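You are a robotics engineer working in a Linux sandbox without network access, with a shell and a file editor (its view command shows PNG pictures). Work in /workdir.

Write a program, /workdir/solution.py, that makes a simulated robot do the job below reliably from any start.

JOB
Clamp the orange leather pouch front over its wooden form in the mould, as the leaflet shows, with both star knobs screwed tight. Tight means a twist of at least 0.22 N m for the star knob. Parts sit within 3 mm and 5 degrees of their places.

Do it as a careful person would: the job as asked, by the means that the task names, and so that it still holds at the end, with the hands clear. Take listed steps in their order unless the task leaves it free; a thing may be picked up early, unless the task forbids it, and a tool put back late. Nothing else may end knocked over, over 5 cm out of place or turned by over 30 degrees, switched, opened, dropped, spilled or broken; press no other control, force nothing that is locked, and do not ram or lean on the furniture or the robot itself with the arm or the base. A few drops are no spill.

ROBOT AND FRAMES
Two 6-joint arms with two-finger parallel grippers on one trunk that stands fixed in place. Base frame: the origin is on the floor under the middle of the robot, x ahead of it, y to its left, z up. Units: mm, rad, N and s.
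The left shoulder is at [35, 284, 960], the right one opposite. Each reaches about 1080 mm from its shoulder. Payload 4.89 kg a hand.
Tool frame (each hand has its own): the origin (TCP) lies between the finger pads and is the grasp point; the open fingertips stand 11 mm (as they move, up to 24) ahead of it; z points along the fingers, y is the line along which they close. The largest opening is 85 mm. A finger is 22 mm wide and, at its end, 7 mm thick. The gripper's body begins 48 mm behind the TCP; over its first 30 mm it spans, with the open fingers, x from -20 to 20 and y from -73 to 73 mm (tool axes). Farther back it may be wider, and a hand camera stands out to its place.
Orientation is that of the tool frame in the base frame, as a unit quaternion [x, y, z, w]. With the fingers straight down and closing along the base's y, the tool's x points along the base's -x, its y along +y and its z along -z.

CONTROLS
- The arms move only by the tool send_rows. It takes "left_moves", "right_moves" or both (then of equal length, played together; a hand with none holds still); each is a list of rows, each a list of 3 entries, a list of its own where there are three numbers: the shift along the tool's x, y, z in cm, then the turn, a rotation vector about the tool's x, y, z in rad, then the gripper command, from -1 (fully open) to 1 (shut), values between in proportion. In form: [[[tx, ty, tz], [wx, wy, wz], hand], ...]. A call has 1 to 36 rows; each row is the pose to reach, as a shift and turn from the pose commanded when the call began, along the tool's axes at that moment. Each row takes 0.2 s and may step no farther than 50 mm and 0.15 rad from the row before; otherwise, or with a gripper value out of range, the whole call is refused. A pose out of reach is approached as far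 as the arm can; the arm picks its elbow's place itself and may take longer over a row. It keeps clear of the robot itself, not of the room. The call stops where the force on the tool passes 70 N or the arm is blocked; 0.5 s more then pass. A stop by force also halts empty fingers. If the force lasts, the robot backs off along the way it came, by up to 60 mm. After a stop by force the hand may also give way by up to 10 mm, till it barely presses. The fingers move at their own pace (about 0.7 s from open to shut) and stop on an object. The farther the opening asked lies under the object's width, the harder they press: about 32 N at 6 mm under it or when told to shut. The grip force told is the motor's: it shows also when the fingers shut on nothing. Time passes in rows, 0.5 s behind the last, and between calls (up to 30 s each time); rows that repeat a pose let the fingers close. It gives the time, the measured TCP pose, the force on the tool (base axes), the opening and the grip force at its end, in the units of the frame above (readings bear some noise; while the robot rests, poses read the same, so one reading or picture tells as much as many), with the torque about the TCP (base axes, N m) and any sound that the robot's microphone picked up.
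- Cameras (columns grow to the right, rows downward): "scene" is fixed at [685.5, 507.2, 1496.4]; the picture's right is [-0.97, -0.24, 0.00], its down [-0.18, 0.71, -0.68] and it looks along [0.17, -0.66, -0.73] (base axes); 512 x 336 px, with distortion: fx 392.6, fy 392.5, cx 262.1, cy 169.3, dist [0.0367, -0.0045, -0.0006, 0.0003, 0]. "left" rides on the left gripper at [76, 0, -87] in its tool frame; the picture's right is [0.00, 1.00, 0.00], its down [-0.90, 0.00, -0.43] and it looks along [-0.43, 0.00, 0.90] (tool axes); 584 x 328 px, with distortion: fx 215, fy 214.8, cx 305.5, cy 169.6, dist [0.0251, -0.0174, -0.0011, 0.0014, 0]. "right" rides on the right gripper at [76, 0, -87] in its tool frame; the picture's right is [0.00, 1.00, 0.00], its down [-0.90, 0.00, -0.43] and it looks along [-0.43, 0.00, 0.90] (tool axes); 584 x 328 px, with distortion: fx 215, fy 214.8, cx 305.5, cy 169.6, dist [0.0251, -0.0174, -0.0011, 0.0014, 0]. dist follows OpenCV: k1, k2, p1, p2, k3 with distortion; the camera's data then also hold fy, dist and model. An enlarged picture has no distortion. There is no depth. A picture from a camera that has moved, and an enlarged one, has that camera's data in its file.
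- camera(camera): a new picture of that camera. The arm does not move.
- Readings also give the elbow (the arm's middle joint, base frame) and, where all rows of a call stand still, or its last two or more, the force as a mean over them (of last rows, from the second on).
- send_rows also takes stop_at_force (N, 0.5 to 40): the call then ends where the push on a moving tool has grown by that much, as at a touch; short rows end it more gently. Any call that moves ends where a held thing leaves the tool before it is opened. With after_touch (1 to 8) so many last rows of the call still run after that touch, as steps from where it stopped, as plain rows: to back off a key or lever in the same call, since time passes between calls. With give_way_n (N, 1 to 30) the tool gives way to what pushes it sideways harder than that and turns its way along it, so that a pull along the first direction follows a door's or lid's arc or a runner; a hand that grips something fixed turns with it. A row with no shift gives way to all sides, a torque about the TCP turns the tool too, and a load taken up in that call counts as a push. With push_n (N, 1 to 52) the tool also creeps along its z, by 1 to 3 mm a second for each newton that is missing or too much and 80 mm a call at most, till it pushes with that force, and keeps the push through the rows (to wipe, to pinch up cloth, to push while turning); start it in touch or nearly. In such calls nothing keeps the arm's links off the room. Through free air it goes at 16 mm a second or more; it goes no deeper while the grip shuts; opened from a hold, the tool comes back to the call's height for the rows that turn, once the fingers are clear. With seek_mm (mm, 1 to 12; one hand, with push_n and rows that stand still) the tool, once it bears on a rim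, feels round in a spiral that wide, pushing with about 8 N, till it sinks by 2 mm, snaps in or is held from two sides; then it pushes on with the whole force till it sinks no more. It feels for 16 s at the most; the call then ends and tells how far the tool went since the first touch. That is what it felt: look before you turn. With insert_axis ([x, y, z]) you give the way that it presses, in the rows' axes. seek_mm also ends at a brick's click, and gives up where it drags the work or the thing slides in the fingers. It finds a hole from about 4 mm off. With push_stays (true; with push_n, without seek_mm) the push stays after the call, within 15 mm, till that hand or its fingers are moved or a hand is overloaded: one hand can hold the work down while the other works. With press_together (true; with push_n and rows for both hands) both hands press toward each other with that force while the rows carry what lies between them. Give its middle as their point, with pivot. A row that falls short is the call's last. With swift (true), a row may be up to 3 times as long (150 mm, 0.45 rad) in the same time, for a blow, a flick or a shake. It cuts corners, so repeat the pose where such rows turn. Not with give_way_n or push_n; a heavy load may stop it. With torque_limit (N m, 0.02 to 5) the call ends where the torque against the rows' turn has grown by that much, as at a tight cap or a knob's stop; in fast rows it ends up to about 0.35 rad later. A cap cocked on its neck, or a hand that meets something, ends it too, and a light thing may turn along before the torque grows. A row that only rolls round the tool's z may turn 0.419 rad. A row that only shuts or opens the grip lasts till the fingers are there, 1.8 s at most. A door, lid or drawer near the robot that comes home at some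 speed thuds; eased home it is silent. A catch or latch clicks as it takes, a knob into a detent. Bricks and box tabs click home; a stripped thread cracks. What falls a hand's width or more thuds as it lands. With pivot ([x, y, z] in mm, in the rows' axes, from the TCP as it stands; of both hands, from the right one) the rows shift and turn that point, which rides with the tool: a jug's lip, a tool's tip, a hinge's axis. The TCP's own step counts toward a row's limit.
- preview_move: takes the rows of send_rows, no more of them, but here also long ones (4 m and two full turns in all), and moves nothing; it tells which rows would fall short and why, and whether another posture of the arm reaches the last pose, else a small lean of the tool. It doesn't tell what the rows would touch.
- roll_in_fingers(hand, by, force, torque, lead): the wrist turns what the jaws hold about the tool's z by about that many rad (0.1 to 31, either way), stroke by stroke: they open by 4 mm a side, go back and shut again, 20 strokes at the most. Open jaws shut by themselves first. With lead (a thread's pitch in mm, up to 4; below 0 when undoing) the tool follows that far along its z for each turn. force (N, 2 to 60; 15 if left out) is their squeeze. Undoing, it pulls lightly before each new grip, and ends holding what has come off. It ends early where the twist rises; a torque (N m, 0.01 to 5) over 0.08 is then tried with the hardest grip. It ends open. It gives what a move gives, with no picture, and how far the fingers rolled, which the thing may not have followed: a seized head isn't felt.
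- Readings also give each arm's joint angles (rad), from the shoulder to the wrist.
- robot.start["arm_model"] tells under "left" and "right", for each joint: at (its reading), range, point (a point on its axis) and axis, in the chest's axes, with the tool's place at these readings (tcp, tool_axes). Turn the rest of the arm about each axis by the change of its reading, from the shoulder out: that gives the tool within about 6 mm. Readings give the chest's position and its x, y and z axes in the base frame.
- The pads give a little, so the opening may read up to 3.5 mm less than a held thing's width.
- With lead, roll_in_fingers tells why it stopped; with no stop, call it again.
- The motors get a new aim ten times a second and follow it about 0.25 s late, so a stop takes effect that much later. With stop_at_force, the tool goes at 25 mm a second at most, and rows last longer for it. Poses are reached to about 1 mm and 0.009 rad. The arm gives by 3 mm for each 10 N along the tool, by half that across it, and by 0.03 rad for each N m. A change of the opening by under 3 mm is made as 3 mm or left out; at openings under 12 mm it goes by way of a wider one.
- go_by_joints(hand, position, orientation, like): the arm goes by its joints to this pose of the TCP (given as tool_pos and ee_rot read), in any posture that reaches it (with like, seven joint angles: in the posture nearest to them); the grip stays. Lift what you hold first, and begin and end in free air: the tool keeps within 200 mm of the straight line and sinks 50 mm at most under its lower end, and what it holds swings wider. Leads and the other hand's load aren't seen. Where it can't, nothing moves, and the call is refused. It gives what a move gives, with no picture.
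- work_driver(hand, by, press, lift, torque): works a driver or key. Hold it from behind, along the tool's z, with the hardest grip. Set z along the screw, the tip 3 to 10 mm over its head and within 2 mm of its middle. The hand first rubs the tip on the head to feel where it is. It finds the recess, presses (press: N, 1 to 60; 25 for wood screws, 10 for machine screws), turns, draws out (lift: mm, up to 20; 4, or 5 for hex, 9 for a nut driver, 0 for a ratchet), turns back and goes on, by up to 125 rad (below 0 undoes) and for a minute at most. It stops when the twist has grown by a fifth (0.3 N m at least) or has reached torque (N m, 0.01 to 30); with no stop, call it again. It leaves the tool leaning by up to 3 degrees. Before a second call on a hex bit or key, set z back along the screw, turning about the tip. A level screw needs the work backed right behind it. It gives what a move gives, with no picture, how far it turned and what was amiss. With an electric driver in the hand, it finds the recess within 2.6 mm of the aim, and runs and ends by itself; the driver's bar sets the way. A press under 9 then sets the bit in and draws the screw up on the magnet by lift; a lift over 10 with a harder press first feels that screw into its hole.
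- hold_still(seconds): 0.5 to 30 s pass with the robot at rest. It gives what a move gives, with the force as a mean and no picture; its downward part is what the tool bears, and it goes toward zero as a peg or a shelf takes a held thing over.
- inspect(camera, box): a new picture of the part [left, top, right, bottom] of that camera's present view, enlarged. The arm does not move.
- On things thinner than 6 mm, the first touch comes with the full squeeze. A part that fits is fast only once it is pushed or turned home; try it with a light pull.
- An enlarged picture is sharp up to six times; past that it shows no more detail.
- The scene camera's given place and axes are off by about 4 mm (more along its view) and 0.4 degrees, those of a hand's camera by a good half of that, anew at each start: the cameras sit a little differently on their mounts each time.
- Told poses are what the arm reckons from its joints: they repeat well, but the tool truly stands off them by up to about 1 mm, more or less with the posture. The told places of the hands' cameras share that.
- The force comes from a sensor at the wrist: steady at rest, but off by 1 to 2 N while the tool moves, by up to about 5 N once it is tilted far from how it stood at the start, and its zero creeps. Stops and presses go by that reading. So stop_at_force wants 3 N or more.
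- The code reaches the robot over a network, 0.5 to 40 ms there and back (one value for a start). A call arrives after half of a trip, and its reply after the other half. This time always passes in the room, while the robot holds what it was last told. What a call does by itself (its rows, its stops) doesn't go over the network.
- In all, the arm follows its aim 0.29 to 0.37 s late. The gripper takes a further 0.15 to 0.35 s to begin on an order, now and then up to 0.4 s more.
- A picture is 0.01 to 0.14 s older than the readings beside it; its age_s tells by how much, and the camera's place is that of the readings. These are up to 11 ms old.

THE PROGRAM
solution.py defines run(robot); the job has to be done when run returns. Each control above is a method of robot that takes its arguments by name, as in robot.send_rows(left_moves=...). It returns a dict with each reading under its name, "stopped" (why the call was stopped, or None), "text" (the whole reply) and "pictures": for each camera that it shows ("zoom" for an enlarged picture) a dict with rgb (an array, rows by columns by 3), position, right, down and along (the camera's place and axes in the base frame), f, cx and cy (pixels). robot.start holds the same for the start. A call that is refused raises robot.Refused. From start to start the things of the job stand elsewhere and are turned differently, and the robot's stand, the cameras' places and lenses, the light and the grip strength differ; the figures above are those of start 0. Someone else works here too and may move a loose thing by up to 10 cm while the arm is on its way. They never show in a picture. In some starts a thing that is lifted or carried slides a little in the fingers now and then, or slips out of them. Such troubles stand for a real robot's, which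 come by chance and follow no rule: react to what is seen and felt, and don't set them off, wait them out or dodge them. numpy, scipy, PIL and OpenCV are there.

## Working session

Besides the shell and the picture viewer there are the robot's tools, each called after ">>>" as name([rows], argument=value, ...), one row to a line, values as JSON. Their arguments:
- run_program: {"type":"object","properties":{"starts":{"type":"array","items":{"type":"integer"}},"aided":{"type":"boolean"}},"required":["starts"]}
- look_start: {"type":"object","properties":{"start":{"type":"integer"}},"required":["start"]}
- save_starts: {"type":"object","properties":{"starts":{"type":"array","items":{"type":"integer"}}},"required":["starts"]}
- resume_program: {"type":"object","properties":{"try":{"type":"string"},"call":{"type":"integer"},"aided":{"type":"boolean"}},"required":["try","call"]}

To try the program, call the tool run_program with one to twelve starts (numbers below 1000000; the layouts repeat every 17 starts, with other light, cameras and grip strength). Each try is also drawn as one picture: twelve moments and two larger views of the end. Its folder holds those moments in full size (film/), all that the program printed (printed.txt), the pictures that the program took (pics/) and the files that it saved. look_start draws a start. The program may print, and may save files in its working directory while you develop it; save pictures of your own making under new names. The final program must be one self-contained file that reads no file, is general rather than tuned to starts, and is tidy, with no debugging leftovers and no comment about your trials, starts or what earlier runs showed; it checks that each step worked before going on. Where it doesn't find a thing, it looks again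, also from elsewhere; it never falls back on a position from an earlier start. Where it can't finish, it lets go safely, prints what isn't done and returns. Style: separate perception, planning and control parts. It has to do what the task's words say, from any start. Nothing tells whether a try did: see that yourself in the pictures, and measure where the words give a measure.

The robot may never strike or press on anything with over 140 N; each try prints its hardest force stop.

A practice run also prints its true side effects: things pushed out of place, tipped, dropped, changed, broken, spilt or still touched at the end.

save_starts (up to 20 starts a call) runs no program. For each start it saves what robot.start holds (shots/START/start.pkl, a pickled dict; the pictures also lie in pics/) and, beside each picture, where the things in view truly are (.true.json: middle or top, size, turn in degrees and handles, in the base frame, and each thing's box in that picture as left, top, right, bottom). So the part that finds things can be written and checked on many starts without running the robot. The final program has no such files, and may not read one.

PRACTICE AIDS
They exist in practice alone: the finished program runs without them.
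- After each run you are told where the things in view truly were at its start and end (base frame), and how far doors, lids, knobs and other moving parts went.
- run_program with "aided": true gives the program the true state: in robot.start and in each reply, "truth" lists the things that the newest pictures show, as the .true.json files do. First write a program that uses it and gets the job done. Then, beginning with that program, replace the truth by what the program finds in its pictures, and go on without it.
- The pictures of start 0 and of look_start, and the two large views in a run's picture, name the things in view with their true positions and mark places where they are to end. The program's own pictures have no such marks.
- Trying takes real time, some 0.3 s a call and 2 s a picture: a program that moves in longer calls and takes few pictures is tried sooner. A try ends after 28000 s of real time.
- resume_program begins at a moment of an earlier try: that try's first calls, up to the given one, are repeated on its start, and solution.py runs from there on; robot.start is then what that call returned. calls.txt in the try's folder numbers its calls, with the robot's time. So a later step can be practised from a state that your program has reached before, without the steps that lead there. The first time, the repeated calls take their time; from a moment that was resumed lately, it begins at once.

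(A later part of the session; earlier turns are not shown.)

>>> run_program(starts=[1,2,3,5,6,7,8,10,11,13,15,16])

```text
start 1: the program ran to its end; ended at 473 s after 291 calls; force stops 0; side effects: none; picture: runs/016_start1/film.png
truly, at the start (base frame, mm): mould base middle [828.0, -192.0, 775.0], turned -96.0 degrees; pouch form middle [691.0, 92.0, 764.0], turned -90.0 degrees; moulded pouch front middle [796.0, 92.0, 766.0], turned -90.0 degrees; clamp frame middle [696.0, -378.0, 768.0], turned -90.0 degrees; star knob middle [801.0, -338.0, 764.0], turned -90.0 degrees; star knob middle [805.0, -403.0, 764.0], turned -122.0 degrees; pouch mould board middle [731.0, -128.0, 751.0], turned -90.0 degrees
truly, at the end (base frame, mm): mould base middle [827.0, -193.0, 775.0], turned -96.0 degrees; pouch form middle [827.0, -193.0, 782.0], turned -96.0 degrees; moulded pouch front middle [826.0, -193.0, 784.0], turned -96.0 degrees; clamp frame middle [827.0, -193.0, 779.0], turned -97.0 degrees; star knob middle [837.0, -105.0, 805.0], turned -67.0 degrees; star knob middle [818.0, -280.0, 805.0], turned -126.0 degrees
[25] FAULT form way 0.57 (-114.8 -71.7 62.5 yaw 2.9 tilt 0.1)
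[27] Setback: dropped on purpose.
[76] FAULT pouch front way 0.78 (-61.4 -13.4 62.9 yaw 1.5 tilt 0.2)
[78] Setback: dropped on purpose.
[89]    on mould: pouch front (-65.8 -19.1 34.9 yaw -10.4 tilt 17.7)
[146] FAULT clamp frame way 0.67 (65.0 -37.1 62.0 yaw 2.2 tilt 0.1)
[148] Setback: dropped on purpose.
[158]    on mould: clamp frame (55.9 -41.8 33.6 yaw 13.3 tilt 28.6)
[235] Setback: the star knob is not to be seen in the fingers.
[291] Done: the pouch front is clamped over its form and both star knobs are tight.

start 2: the program ran to its end; ended at 451 s after 273 calls; force stops 0; side effects: none; picture: runs/016_start2/film.png
truly, at the start (base frame, mm): mould base middle [766.0, -134.0, 775.0], turned -104.0 degrees; pouch form middle [791.0, 92.0, 764.0], turned -90.0 degrees; moulded pouch front middle [896.0, 92.0, 766.0], turned -90.0 degrees; clamp frame middle [796.0, -378.0, 768.0], turned -90.0 degrees; star knob middle [901.0, -338.0, 764.0], turned -90.0 degrees; star knob middle [901.0, -418.0, 764.0], turned -90.0 degrees
truly, at the end (base frame, mm): mould base middle [765.0, -134.0, 775.0], turned -104.0 degrees; pouch form middle [766.0, -133.0, 782.0], turned -104.0 degrees; moulded pouch front middle [767.0, -133.0, 784.0], turned -104.0 degrees; clamp frame middle [766.0, -133.0, 779.0], turned -104.0 degrees; star knob middle [787.0, -48.0, 805.0], turned -74.0 degrees; star knob middle [744.0, -219.0, 805.0], turned -74.0 degrees
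[26] FAULT form way 0.89 (-25.4 -2.7 63.5 yaw 1.8 tilt 0.2)
[28] Setback: dropped on purpose.
[43]    on mould: form (-31.5 -7.5 18.0 yaw -8.6 tilt 24.4)
[48] Setback: the form lies otherwise than it did.
[102] FAULT pouch front hover (1.8 0.9 57.9 yaw 0.1 tilt 0.1)
[104] Setback: dropped on purpose.
[115]    on mould: pouch front (1.5 -0.1 20.2 yaw -0.4 tilt 1.5)
[170] FAULT clamp frame way 0.59 (93.0 36.0 63.1 yaw 6.0 tilt 0.1)
[172] Setback: dropped on purpose.
[182]    on mould: clamp frame (84.4 60.0 20.1 yaw -17.3 tilt 8.3)
[273] Done: the pouch front is clamped over its form and both star knobs are tight.

start 3: the program ran to its end; ended at 207 s after 216 calls; force stops 0; side effects: none; picture: runs/016_start3/film.png
truly, at the start (base frame, mm): mould base middle [762.0, -39.0, 775.0], turned 0.0 degrees; pouch form middle [746.0, 140.0, 764.0], turned -90.0 degrees; moulded pouch front middle [851.0, 140.0, 766.0], turned -90.0 degrees; clamp frame middle [750.0, -330.0, 768.0], turned -90.0 degrees; star knob middle [855.0, -290.0, 764.0], turned -90.0 degrees; star knob middle [861.0, -346.0, 764.0], turned -160.0 degrees; pouch mould board middle [785.0, -80.0, 751.0], turned -90.0 degrees
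truly, at the end (base frame, mm): mould base middle [762.0, -39.0, 775.0], turned 0.0 degrees; pouch form middle [740.0, 31.0, 774.0], turned 0.0 degrees; moulded pouch front middle [851.0, 140.0, 766.0], turned -90.0 degrees; clamp frame middle [750.0, -330.0, 768.0], turned -90.0 degrees; star knob middle [855.0, -290.0, 764.0], turned -90.0 degrees; star knob middle [861.0, -346.0, 764.0], turned -160.0 degrees
[25] FAULT form way 0.72 (-4.4 49.9 63.2 yaw -25.0 tilt 0.4)
[27] Setback: dropped on purpose.
[39]    on mould: form (-5.7 51.5 19.8 yaw -25.2 tilt 0.0)
[53] Setback: the part slipped out of the fingers.
[65]    on mould: form (-18.6 -54.1 20.8 yaw -18.5 tilt 0.0)
[79] Setback: the part slipped out of the fingers.
[92]    on mould: form (-23.7 64.8 14.7 yaw -0.1 tilt 32.4)
[94] Setback: the form is out of reach.
[102]    on mould: form (-23.7 64.8 14.7 yaw -0.1 tilt 32.4)
[104] Setback: the form is out of reach.
[112]    on mould: form (-23.8 64.9 14.9 yaw -0.1 tilt 32.5)
[114] Setback: the form is out of reach.
[122]    on mould: form (-23.7 64.8 14.7 yaw -0.1 tilt 32.5)
[124] Setback: the form is out of reach.
[132]    on mould: form (-23.7 64.8 14.7 yaw -0.1 tilt 32.5)
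[134] Setback: the form is out of reach.
[142]    on mould: form (-23.7 64.9 14.8 yaw -0.1 tilt 32.4)
[144] Setback: the form is out of reach.
[152]    on mould: form (-23.7 64.8 14.7 yaw -0.1 tilt 32.4)
[154] Setback: the form is out of reach.
[162]    on mould: form (-23.8 64.9 14.9 yaw -0.1 tilt 32.5)
[164] Setback: the form is out of reach.
[172]    on mould: form (-23.8 64.9 14.9 yaw -0.1 tilt 32.5)
[174] Setback: the form is out of reach.
[182]    on mould: form (-23.7 64.8 14.6 yaw -0.1 tilt 32.5)
[184] Setback: the form is out of reach.
[192]    on mould: form (-23.8 65.0 15.0 yaw -0.2 tilt 32.4)
[194] Setback: the form is out of reach.
[202]    on mould: form (-23.7 64.8 14.7 yaw -0.1 tilt 32.4)
[204] Setback: the form is out of reach.
[212]    on mould: form (-23.7 64.8 14.7 yaw -0.1 tilt 32.5)
[214] Setback: the form is out of reach.
[216] Not done: the form is not in the mould; the pouch front is not in the mould; the clamp frame is not in the mould; 2 of the 2 star knobs not screwed tight.

start 5: the program ran to its end; ended at 411 s after 275 calls; force stops 0; side effects: none; picture: runs/016_start5/film.png
truly, at the start (base frame, mm): mould base middle [768.0, 4.0, 775.0], turned 162.0 degrees; pouch form middle [795.0, 225.0, 764.0], turned -91.0 degrees; moulded pouch front middle [929.0, 224.0, 766.0], turned -105.0 degrees; clamp frame middle [793.0, -245.0, 768.0], turned -91.0 degrees; star knob middle [899.0, -206.0, 764.0], turned -91.0 degrees; star knob middle [914.0, -274.0, 764.0], turned 36.0 degrees; pouch mould board middle [831.0, 5.0, 751.0], turned -91.0 degrees
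truly, at the end (base frame, mm): mould base middle [769.0, 4.0, 775.0], turned 162.0 degrees; pouch form middle [768.0, 3.0, 782.0], turned 162.0 degrees; moulded pouch front middle [768.0, 3.0, 784.0], turned 162.0 degrees; clamp frame middle [768.0, 3.0, 779.0], turned 162.0 degrees; star knob middle [685.0, 30.0, 805.0], turned -78.0 degrees; star knob middle [852.0, -23.0, 805.0], turned 43.0 degrees
[26] FAULT form hover (1.2 -0.6 58.3 yaw -0.8 tilt 0.3)
[28] Setback: dropped on purpose.
[55] FAULT pouch front way 0.76 (-20.3 -61.5 62.8 yaw 21.9 tilt 0.3)
[57] Setback: dropped on purpose.
[68]    on mould: pouch front (-13.2 -61.1 23.8 yaw 15.5 tilt 29.4)
[82] Setback: the part slipped out of the fingers.
[130] Setback: the part slipped out of the fingers.
[140]    on mould: clamp frame (-11.6 43.7 40.5 yaw 25.7 tilt 24.9)
[197] FAULT star knob hover (87.2 -3.4 58.0 yaw -119.6 tilt 0.2)
[199] Setback: dropped on purpose.
[209]    on mould: star knob (85.7 -2.4 42.8 yaw -133.8 tilt 64.0)
[275] Done: the pouch front is clamped over its form and both star knobs are tight.

start 6: the program ran to its end; ended at 368 s after 225 calls; force stops 0; side effects: none; picture: runs/016_start6/film.png
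truly, at the start (base frame, mm): mould base middle [625.0, -6.0, 775.0], turned 103.0 degrees; pouch form middle [641.0, 192.0, 764.0], turned -90.0 degrees; moulded pouch front middle [746.0, 192.0, 766.0], turned -90.0 degrees; clamp frame middle [646.0, -278.0, 768.0], turned -90.0 degrees; star knob middle [751.0, -238.0, 764.0], turned -90.0 degrees; star knob middle [751.0, -318.0, 764.0], turned -90.0 degrees; pouch mould leaflet middle [973.0, 47.0, 873.0], turned -85.0 degrees; pouch mould board middle [681.0, -28.0, 751.0], turned -90.0 degrees
truly, at the end (base frame, mm): mould base middle [625.0, -6.0, 775.0], turned 103.0 degrees; pouch form middle [626.0, -7.0, 782.0], turned 102.0 degrees; moulded pouch front middle [626.0, -8.0, 784.0], turned 103.0 degrees; clamp frame middle [626.0, -7.0, 779.0], turned 103.0 degrees; star knob middle [645.0, -92.0, 805.0], turned -76.0 degrees; star knob middle [606.0, 79.0, 805.0], turned -47.0 degrees
[27] FAULT form hover (0.7 2.7 58.0 yaw -0.1 tilt 0.2)
[29] Setback: dropped on purpose.
[53] Setback: the pouch front is not to be seen in the fingers.
[62] Setback: the pouch front is no longer where it was.
[75] FAULT pouch front way 0.71 (63.1 -30.1 62.7 yaw 49.0 tilt 0.3)
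[77] Setback: dropped on purpose.
[88]    on mould: pouch front (67.1 -36.1 30.3 yaw 44.9 tilt 25.9)
[129] Setback: the right hand fell short of its pose.
[156] FAULT clamp frame hover (0.3 -2.5 57.3 yaw 0.3 tilt 0.3)
[158] Setback: dropped on purpose.
[225] Done: the pouch front is clamped over its form and both star knobs are tight.

start 7: the program ran to its end; ended at 487 s after 322 calls; force stops 0; side effects: none; picture: runs/016_start7/film.png
truly, at the start (base frame, mm): mould base middle [859.0, -158.0, 775.0], turned -91.0 degrees; pouch form middle [801.0, 63.0, 764.0], turned -91.0 degrees; moulded pouch front middle [906.0, 62.0, 766.0], turned -91.0 degrees; clamp frame middle [801.0, -407.0, 768.0], turned -91.0 degrees; star knob middle [903.0, -378.0, 764.0], turned 59.0 degrees; star knob middle [908.0, -467.0, 764.0], turned 38.0 degrees
truly, at the end (base frame, mm): mould base middle [859.0, -158.0, 775.0], turned -90.0 degrees; pouch form middle [859.0, -157.0, 782.0], turned -91.0 degrees; moulded pouch front middle [858.0, -157.0, 784.0], turned -91.0 degrees; clamp frame middle [859.0, -158.0, 779.0], turned -90.0 degrees; star knob middle [858.0, -246.0, 805.0], turned 60.0 degrees; star knob middle [859.0, -70.0, 805.0], turned 60.0 degrees
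[25] Setback: the part slipped out of the fingers.
[72] Setback: the part slipped out of the fingers.
[98] FAULT pouch front way 0.65 (-72.5 12.7 62.4 yaw -0.3 tilt 0.2)
[100] Setback: dropped on purpose.
[111]    on mould: pouch front (-105.0 12.5 20.6 yaw 8.5 tilt 19.0)
[123] Setback: the part slipped out of the fingers.
[134]    on mould: pouch front (-104.2 11.3 24.0 yaw 9.9 tilt 19.2)
[189] Setback: the part slipped out of the fingers.
[199]    on mould: clamp frame (153.2 -30.8 27.9 yaw 4.3 tilt 18.7)
[263] FAULT star knob way 0.75 (143.0 13.0 62.8 yaw 84.5 tilt 0.4)
[265] Setback: dropped on purpose.
[322] Done: the pouch front is clamped over its form and both star knobs are tight.

start 8: the program ran to its end; ended at 153 s after 208 calls; force stops 0; side effects: none; picture: runs/016_start8/film.png
truly, at the start (base frame, mm): mould base middle [744.0, -57.0, 775.0], turned 87.0 degrees; pouch form middle [769.0, 176.0, 764.0], turned 76.0 degrees; moulded pouch front middle [854.0, 168.0, 766.0], turned -91.0 degrees; clamp frame middle [746.0, -301.0, 768.0], turned -91.0 degrees; star knob middle [866.0, -273.0, 764.0], turned -101.0 degrees; star knob middle [850.0, -342.0, 764.0], turned -91.0 degrees
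truly, at the end (base frame, mm): mould base middle [744.0, -57.0, 775.0], turned 87.0 degrees; pouch form middle [772.0, 13.0, 794.0], turned 69.0 degrees; moulded pouch front middle [854.0, 168.0, 766.0], turned -91.0 degrees; clamp frame middle [746.0, -301.0, 768.0], turned -91.0 degrees; star knob middle [866.0, -273.0, 764.0], turned -101.0 degrees; star knob middle [850.0, -342.0, 764.0], turned -91.0 degrees
[26] FAULT form way 0.67 (78.4 -4.2 63.0 yaw -3.8 tilt 0.2)
[28] Setback: dropped on purpose.
solution.py:621: RuntimeWarning: Mean of empty slice.
  return points[shown], pixels[shown], along[shown, ::-1] * (1, -1), printed[shown], shown.mean()
  ret = ret.dtype.type(ret / rcount)
[41]    on mould: form (75.8 -15.8 34.9 yaw -17.3 tilt 39.9)
[44] Setback: the form is out of reach.
[53]    on mould: form (75.7 -15.8 34.7 yaw -17.3 tilt 39.8)
[56] Setback: the form is out of reach.
[65]    on mould: form (75.6 -16.0 34.4 yaw -17.5 tilt 39.8)
[67] Setback: the form is out of reach.
[76]    on mould: form (75.7 -15.8 34.6 yaw -17.3 tilt 39.8)
[79] Setback: the form is out of reach.
[88]    on mould: form (75.7 -15.8 34.7 yaw -17.3 tilt 39.8)
[91] Setback: the form is out of reach.
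[100]    on mould: form (75.7 -15.8 34.7 yaw -17.3 tilt 39.8)
[102] Setback: the form is out of reach.
[111]    on mould: form (75.7 -15.8 34.7 yaw -17.3 tilt 39.8)
[114] Setback: the form is out of reach.
[123]    on mould: form (75.6 -16.0 34.4 yaw -17.4 tilt 39.8)
[125] Setback: the form is out of reach.
[134]    on mould: form (75.7 -15.8 34.7 yaw -17.4 tilt 39.8)
[137] Setback: the form is out of reach.
[146]    on mould: form (75.7 -15.8 34.7 yaw -17.3 tilt 39.8)
[148] Setback: the form is out of reach.
[157]    on mould: form (75.6 -15.9 34.6 yaw -17.3 tilt 39.8)
[159] Setback: the form is out of reach.
[168]    on mould: form (75.7 -15.8 34.7 yaw -17.3 tilt 39.8)
[171] Setback: the form is out of reach.
[180]    on mould: form (75.7 -15.8 34.8 yaw -17.3 tilt 39.8)
[183] Setback: the form is out of reach.
[193]    on mould: form (74.2 -17.9 35.8 yaw -17.5 tilt 39.8)
[195] Setback: the form is out of reach.
[204]    on mould: form (75.6 -16.0 34.4 yaw -17.4 tilt 39.8)
[206] Setback: the form is out of reach.
[208] Not done: the form is not in the mould; the pouch front is not in the mould; the clamp frame is not in the mould; 2 of the 2 star knobs not screwed tight.

start 10: the program ran to its end; ended at 146 s after 198 calls; force stops 0; side effects: none; picture: runs/016_start10/film.png
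truly, at the start (base frame, mm): mould base middle [641.0, -74.0, 775.0], turned -63.0 degrees; pouch form middle [647.0, 134.0, 764.0], turned -89.0 degrees; moulded pouch front middle [752.0, 135.0, 766.0], turned -89.0 degrees; clamp frame middle [657.0, -336.0, 768.0], turned -89.0 degrees; star knob middle [761.0, -295.0, 764.0], turned -89.0 degrees; star knob middle [772.0, -352.0, 764.0], turned -13.0 degrees; pouch mould board middle [689.0, -85.0, 751.0], turned -89.0 degrees
truly, at the end (base frame, mm): mould base middle [641.0, -74.0, 775.0], turned -63.0 degrees; pouch form middle [631.0, -80.0, 793.0], turned -57.0 degrees; moulded pouch front middle [752.0, 135.0, 766.0], turned -89.0 degrees; clamp frame middle [657.0, -336.0, 768.0], turned -89.0 degrees; star knob middle [761.0, -295.0, 764.0], turned -89.0 degrees; star knob middle [772.0, -352.0, 764.0], turned -13.0 degrees
[26] FAULT form hover (-0.5 -2.8 57.9 yaw 0.3 tilt 0.3)
[28] Setback: dropped on purpose.
[41]    on mould: form (0.4 -4.2 30.4 yaw 6.3 tilt 34.5)
[43] Setback: the form is out of reach.
[51]    on mould: form (0.5 -4.3 30.3 yaw 6.3 tilt 34.5)
[53] Setback: the form is out of reach.
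[64]    on mould: form (-0.7 -5.1 32.7 yaw 5.9 tilt 34.4)
[66] Setback: the form is out of reach.
[74]    on mould: form (0.5 -4.3 30.3 yaw 6.3 tilt 34.5)
[76] Setback: the form is out of reach.
[84]    on mould: form (0.5 -4.3 30.5 yaw 6.3 tilt 34.6)
[86] Setback: the form is out of reach.
[95]    on mould: form (0.5 -4.3 30.3 yaw 6.3 tilt 34.6)
[97] Setback: the form is out of reach.
[107]    on mould: form (-0.9 -5.0 32.7 yaw 5.9 tilt 34.4)
[109] Setback: the form is out of reach.
[119]    on mould: form (-0.9 -5.0 32.7 yaw 5.9 tilt 34.4)
[121] Setback: the form is out of reach.
[130]    on mould: form (0.4 -4.2 30.2 yaw 6.3 tilt 34.6)
[132] Setback: the form is out of reach.
[141]    on mould: form (0.5 -4.3 30.3 yaw 6.3 tilt 34.5)
[143] Setback: the form is out of reach.
[151]    on mould: form (0.5 -4.2 30.4 yaw 6.3 tilt 34.6)
[153] Setback: the form is out of reach.
[162]    on mould: form (0.5 -4.2 30.3 yaw 6.3 tilt 34.6)
[164] Setback: the form is out of reach.
[173]    on mould: form (0.5 -4.3 30.4 yaw 6.3 tilt 34.5)
[175] Setback: the form is out of reach.
[184]    on mould: form (0.5 -4.3 30.3 yaw 6.3 tilt 34.5)
[186] Setback: the form is out of reach.
[194]    on mould: form (0.5 -4.3 30.3 yaw 6.3 tilt 34.5)
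[196] Setback: the form is out of reach.
[198] Not done: the form is not in the mould; the pouch front is not in the mould; the clamp frame is not in the mould; 2 of the 2 star knobs not screwed tight.

start 11: the program ran to its end; ended at 509 s after 322 calls; force stops 0; side effects: none; picture: runs/016_start11/film.png
truly, at the start (base frame, mm): mould base middle [782.0, -73.0, 775.0], turned -24.0 degrees; pouch form middle [749.0, 135.0, 764.0], turned -90.0 degrees; moulded pouch front middle [854.0, 135.0, 766.0], turned -90.0 degrees; clamp frame middle [755.0, -335.0, 768.0], turned -90.0 degrees; star knob middle [860.0, -295.0, 764.0], turned -90.0 degrees; star knob middle [860.0, -375.0, 764.0], turned -90.0 degrees; pouch mould board middle [789.0, -85.0, 751.0], turned -90.0 degrees
truly, at the end (base frame, mm): mould base middle [782.0, -73.0, 775.0], turned -24.0 degrees; pouch form middle [782.0, -73.0, 782.0], turned -24.0 degrees; moulded pouch front middle [782.0, -74.0, 784.0], turned -24.0 degrees; clamp frame middle [782.0, -73.0, 779.0], turned -24.0 degrees; star knob middle [863.0, -108.0, 805.0], turned -84.0 degrees; star knob middle [702.0, -37.0, 805.0], turned 126.0 degrees
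[20] Setback: the fingers met something on the way down to the form.
[29] Setback: the form is no longer where it was.
[43] FAULT form hover (-1.7 -1.0 58.0 yaw -0.6 tilt 0.1)
[45] Setback: dropped on purpose.
[57]    on mould: form (0.5 0.4 21.1 yaw 0.1 tilt 0.0)
[112] FAULT pouch front way 0.71 (-5.5 63.4 62.8 yaw -19.3 tilt 0.1)
[114] Setback: dropped on purpose.
[125]    on mould: pouch front (6.5 72.0 15.4 yaw -0.5 tilt 18.5)
[179] FAULT clamp frame way 0.64 (26.9 -95.2 63.1 yaw -23.9 tilt 0.1)
[181] Setback: dropped on purpose.
[191]    on mould: clamp frame (16.0 -103.0 19.8 yaw -15.4 tilt 6.6)
[269] FAULT star knob way 0.74 (-14.5 -64.3 83.7 yaw 20.3 tilt 0.4)
[271] Setback: dropped on purpose.
[322] Done: the pouch front is clamped over its form and both star knobs are tight.

start 13: the program ran to its end; ended at 495 s after 377 calls; force stops 0; side effects: none; picture: runs/016_start13/film.png
truly, at the start (base frame, mm): mould base middle [767.0, -47.0, 775.0], turned 89.0 degrees; pouch form middle [791.0, 142.0, 764.0], turned -90.0 degrees; moulded pouch front middle [896.0, 142.0, 766.0], turned -90.0 degrees; clamp frame middle [796.0, -328.0, 768.0], turned -90.0 degrees; star knob middle [901.0, -288.0, 764.0], turned -90.0 degrees; star knob middle [901.0, -368.0, 764.0], turned -90.0 degrees
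truly, at the end (base frame, mm): mould base middle [767.0, -47.0, 775.0], turned 89.0 degrees; pouch form middle [767.0, -47.0, 782.0], turned 89.0 degrees; moulded pouch front middle [767.0, -48.0, 784.0], turned 88.0 degrees; clamp frame middle [760.0, -47.0, 802.0], turned 88.0 degrees; star knob middle [901.0, -288.0, 764.0], turned -90.0 degrees; star knob middle [901.0, -368.0, 764.0], turned -90.0 degrees
[28] FAULT form hover (5.1 2.3 57.4 yaw -0.0 tilt 0.1)
[30] Setback: dropped on purpose.
[47]    on mould: form (-0.7 5.6 30.8 yaw 4.8 tilt 27.4)
[105] FAULT pouch front hover (-0.6 1.4 57.9 yaw 0.5 tilt 0.2)
[107] Setback: dropped on purpose.
[118]    on mould: pouch front (3.2 -5.4 23.7 yaw 0.8 tilt 1.6)
[153] Setback: the part slipped out of the fingers.
[164]    on mould: pouch front (3.1 -4.3 23.8 yaw 0.4 tilt 1.6)
[179] Setback: the part slipped out of the fingers.
[190]    on mould: pouch front (-39.5 -87.4 13.5 yaw 0.7 tilt 12.3)
[248] FAULT clamp frame hover (-2.8 1.1 58.1 yaw -0.5 tilt 0.1)
[250] Setback: dropped on purpose.
[263]    on mould: clamp frame (-0.1 4.2 45.1 yaw -0.7 tilt 31.9)
[265] Setback: the clamp frame is out of reach.
[274]    on mould: clamp frame (-0.1 4.2 45.1 yaw -0.7 tilt 31.8)
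[276] Setback: the clamp frame is out of reach.
[285]    on mould: clamp frame (-0.2 4.1 45.1 yaw -0.7 tilt 31.9)
[287] Setback: the clamp frame is out of reach.
[296]    on mould: clamp frame (-0.2 4.1 45.1 yaw -0.7 tilt 31.9)
[298] Setback: the clamp frame is out of reach.
[307]    on mould: clamp frame (-0.2 4.1 45.1 yaw -0.7 tilt 31.9)
[309] Setback: the clamp frame is out of reach.
[318]    on mould: clamp frame (-0.1 4.2 45.1 yaw -0.7 tilt 31.8)
[320] Setback: the clamp frame is out of reach.
[329]    on mould: clamp frame (-0.2 4.1 45.1 yaw -0.7 tilt 31.9)
[331] Setback: the clamp frame is out of reach.
[340]    on mould: clamp frame (-0.2 4.2 45.1 yaw -0.7 tilt 31.8)
[342] Setback: the clamp frame is out of reach.
[351]    on mould: clamp frame (-0.1 4.2 45.1 yaw -0.7 tilt 31.8)
[353] Setback: the clamp frame is out of reach.
[362]    on mould: clamp frame (-0.2 4.1 45.1 yaw -0.7 tilt 31.9)
[364] Setback: the clamp frame is out of reach.
[373]    on mould: clamp frame (-0.2 4.1 45.1 yaw -0.7 tilt 31.9)
[375] Setback: the clamp frame is out of reach.
[377] Not done: the clamp frame is not in the mould; 2 of the 2 star knobs not screwed tight.

start 15: the program ran to its end; ended at 607 s after 305 calls; force stops 0; side effects: none; picture: runs/016_start15/film.png
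truly, at the start (base frame, mm): mould base middle [720.0, -57.0, 775.0], turned 24.0 degrees; pouch form middle [693.0, 177.0, 764.0], turned -91.0 degrees; moulded pouch front middle [826.0, 165.0, 766.0], turned -118.0 degrees; clamp frame middle [690.0, -293.0, 768.0], turned -91.0 degrees; star knob middle [796.0, -254.0, 764.0], turned -91.0 degrees; star knob middle [811.0, -336.0, 764.0], turned 21.0 degrees; pouch mould board middle [730.0, -43.0, 751.0], turned -91.0 degrees
truly, at the end (base frame, mm): mould base middle [719.0, -57.0, 775.0], turned 24.0 degrees; pouch form middle [720.0, -57.0, 782.0], turned 24.0 degrees; moulded pouch front middle [721.0, -57.0, 784.0], turned 24.0 degrees; clamp frame middle [719.0, -58.0, 792.0], turned 23.0 degrees; star knob middle [796.0, -254.0, 764.0], turned -91.0 degrees; star knob middle [811.0, -336.0, 764.0], turned 21.0 degrees
[23] Setback: the part slipped out of the fingers.
[46] Setback: the form is not to be seen in the fingers.
[55] Setback: the form is no longer where it was.
[71] FAULT form hover (2.3 3.1 58.5 yaw 0.4 tilt 0.1)
[73] Setback: dropped on purpose.
[89]    on mould: form (5.9 13.7 31.6 yaw -1.0 tilt 23.0)
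[145] FAULT pouch front way 0.77 (43.6 35.6 61.9 yaw -32.0 tilt 0.3)
[147] Setback: dropped on purpose.
[158]    on mould: pouch front (50.7 49.2 23.0 yaw -19.1 tilt 27.4)
[214] FAULT clamp frame hover (-1.3 -1.5 57.9 yaw -1.4 tilt 0.2)
[216] Setback: dropped on purpose.
[227]    on mould: clamp frame (-0.4 -1.4 34.3 yaw -1.1 tilt 8.7)
[235] Setback: the fingers met something on the way down to the clamp frame.
[242] Setback: the fingers met something on the way down to the clamp frame.
[250] Setback: the fingers met something on the way down to the clamp frame.
[257] Setback: the fingers met something on the way down to the clamp frame.
[265] Setback: the fingers met something on the way down to the clamp frame.
[272] Setback: the fingers met something on the way down to the clamp frame.
[280] Setback: the fingers met something on the way down to the clamp frame.
[287] Setback: the fingers met something on the way down to the clamp frame.
[294] Setback: the fingers met something on the way down to the clamp frame.
[302] Setback: the fingers met something on the way down to the clamp frame.
[305] Not done: the clamp frame is not in the mould; 2 of the 2 star knobs not screwed tight.

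start 16: the program ran to its end; ended at 435 s after 271 calls; force stops 0; side effects: none; picture: runs/016_start16/film.png
truly, at the start (base frame, mm): mould base middle [721.0, -174.0, 775.0], turned 2.0 degrees; pouch form middle [733.0, 111.0, 764.0], turned -173.0 degrees; moulded pouch front middle [846.0, 92.0, 766.0], turned -90.0 degrees; clamp frame middle [746.0, -378.0, 768.0], turned -90.0 degrees; star knob middle [851.0, -338.0, 764.0], turned -90.0 degrees; star knob middle [851.0, -418.0, 764.0], turned -90.0 degrees; pouch mould board middle [781.0, -128.0, 751.0], turned -90.0 degrees
truly, at the end (base frame, mm): mould base middle [721.0, -174.0, 775.0], turned 2.0 degrees; pouch form middle [721.0, -174.0, 782.0], turned 2.0 degrees; moulded pouch front middle [721.0, -174.0, 784.0], turned 1.0 degrees; clamp frame middle [721.0, -174.0, 779.0], turned 2.0 degrees; star knob middle [633.0, -177.0, 805.0], turned -88.0 degrees; star knob middle [809.0, -171.0, 805.0], turned -88.0 degrees
[28] FAULT form hover (0.1 0.4 57.5 yaw 0.1 tilt 0.4)
[30] Setback: dropped on purpose.
[58] FAULT pouch front way 0.73 (36.2 68.9 63.2 yaw -24.8 tilt 0.8)
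[60] Setback: dropped on purpose.
[72]    on mould: pouch front (37.9 70.0 15.7 yaw -22.2 tilt 13.7)
[129] FAULT clamp frame way 0.83 (-1.1 -41.4 62.3 yaw -16.1 tilt 0.1)
[131] Setback: dropped on purpose.
[141]    on mould: clamp frame (-13.3 -58.9 25.7 yaw -6.0 tilt 28.9)
[196] FAULT star knob hover (88.5 0.8 58.7 yaw 59.9 tilt 0.0)
[198] Setback: dropped on purpose.
[209]    on mould: star knob (90.7 -5.0 41.4 yaw -0.3 tilt 0.0)
[271] Done: the pouch front is clamped over its form and both star knobs are tight.
```

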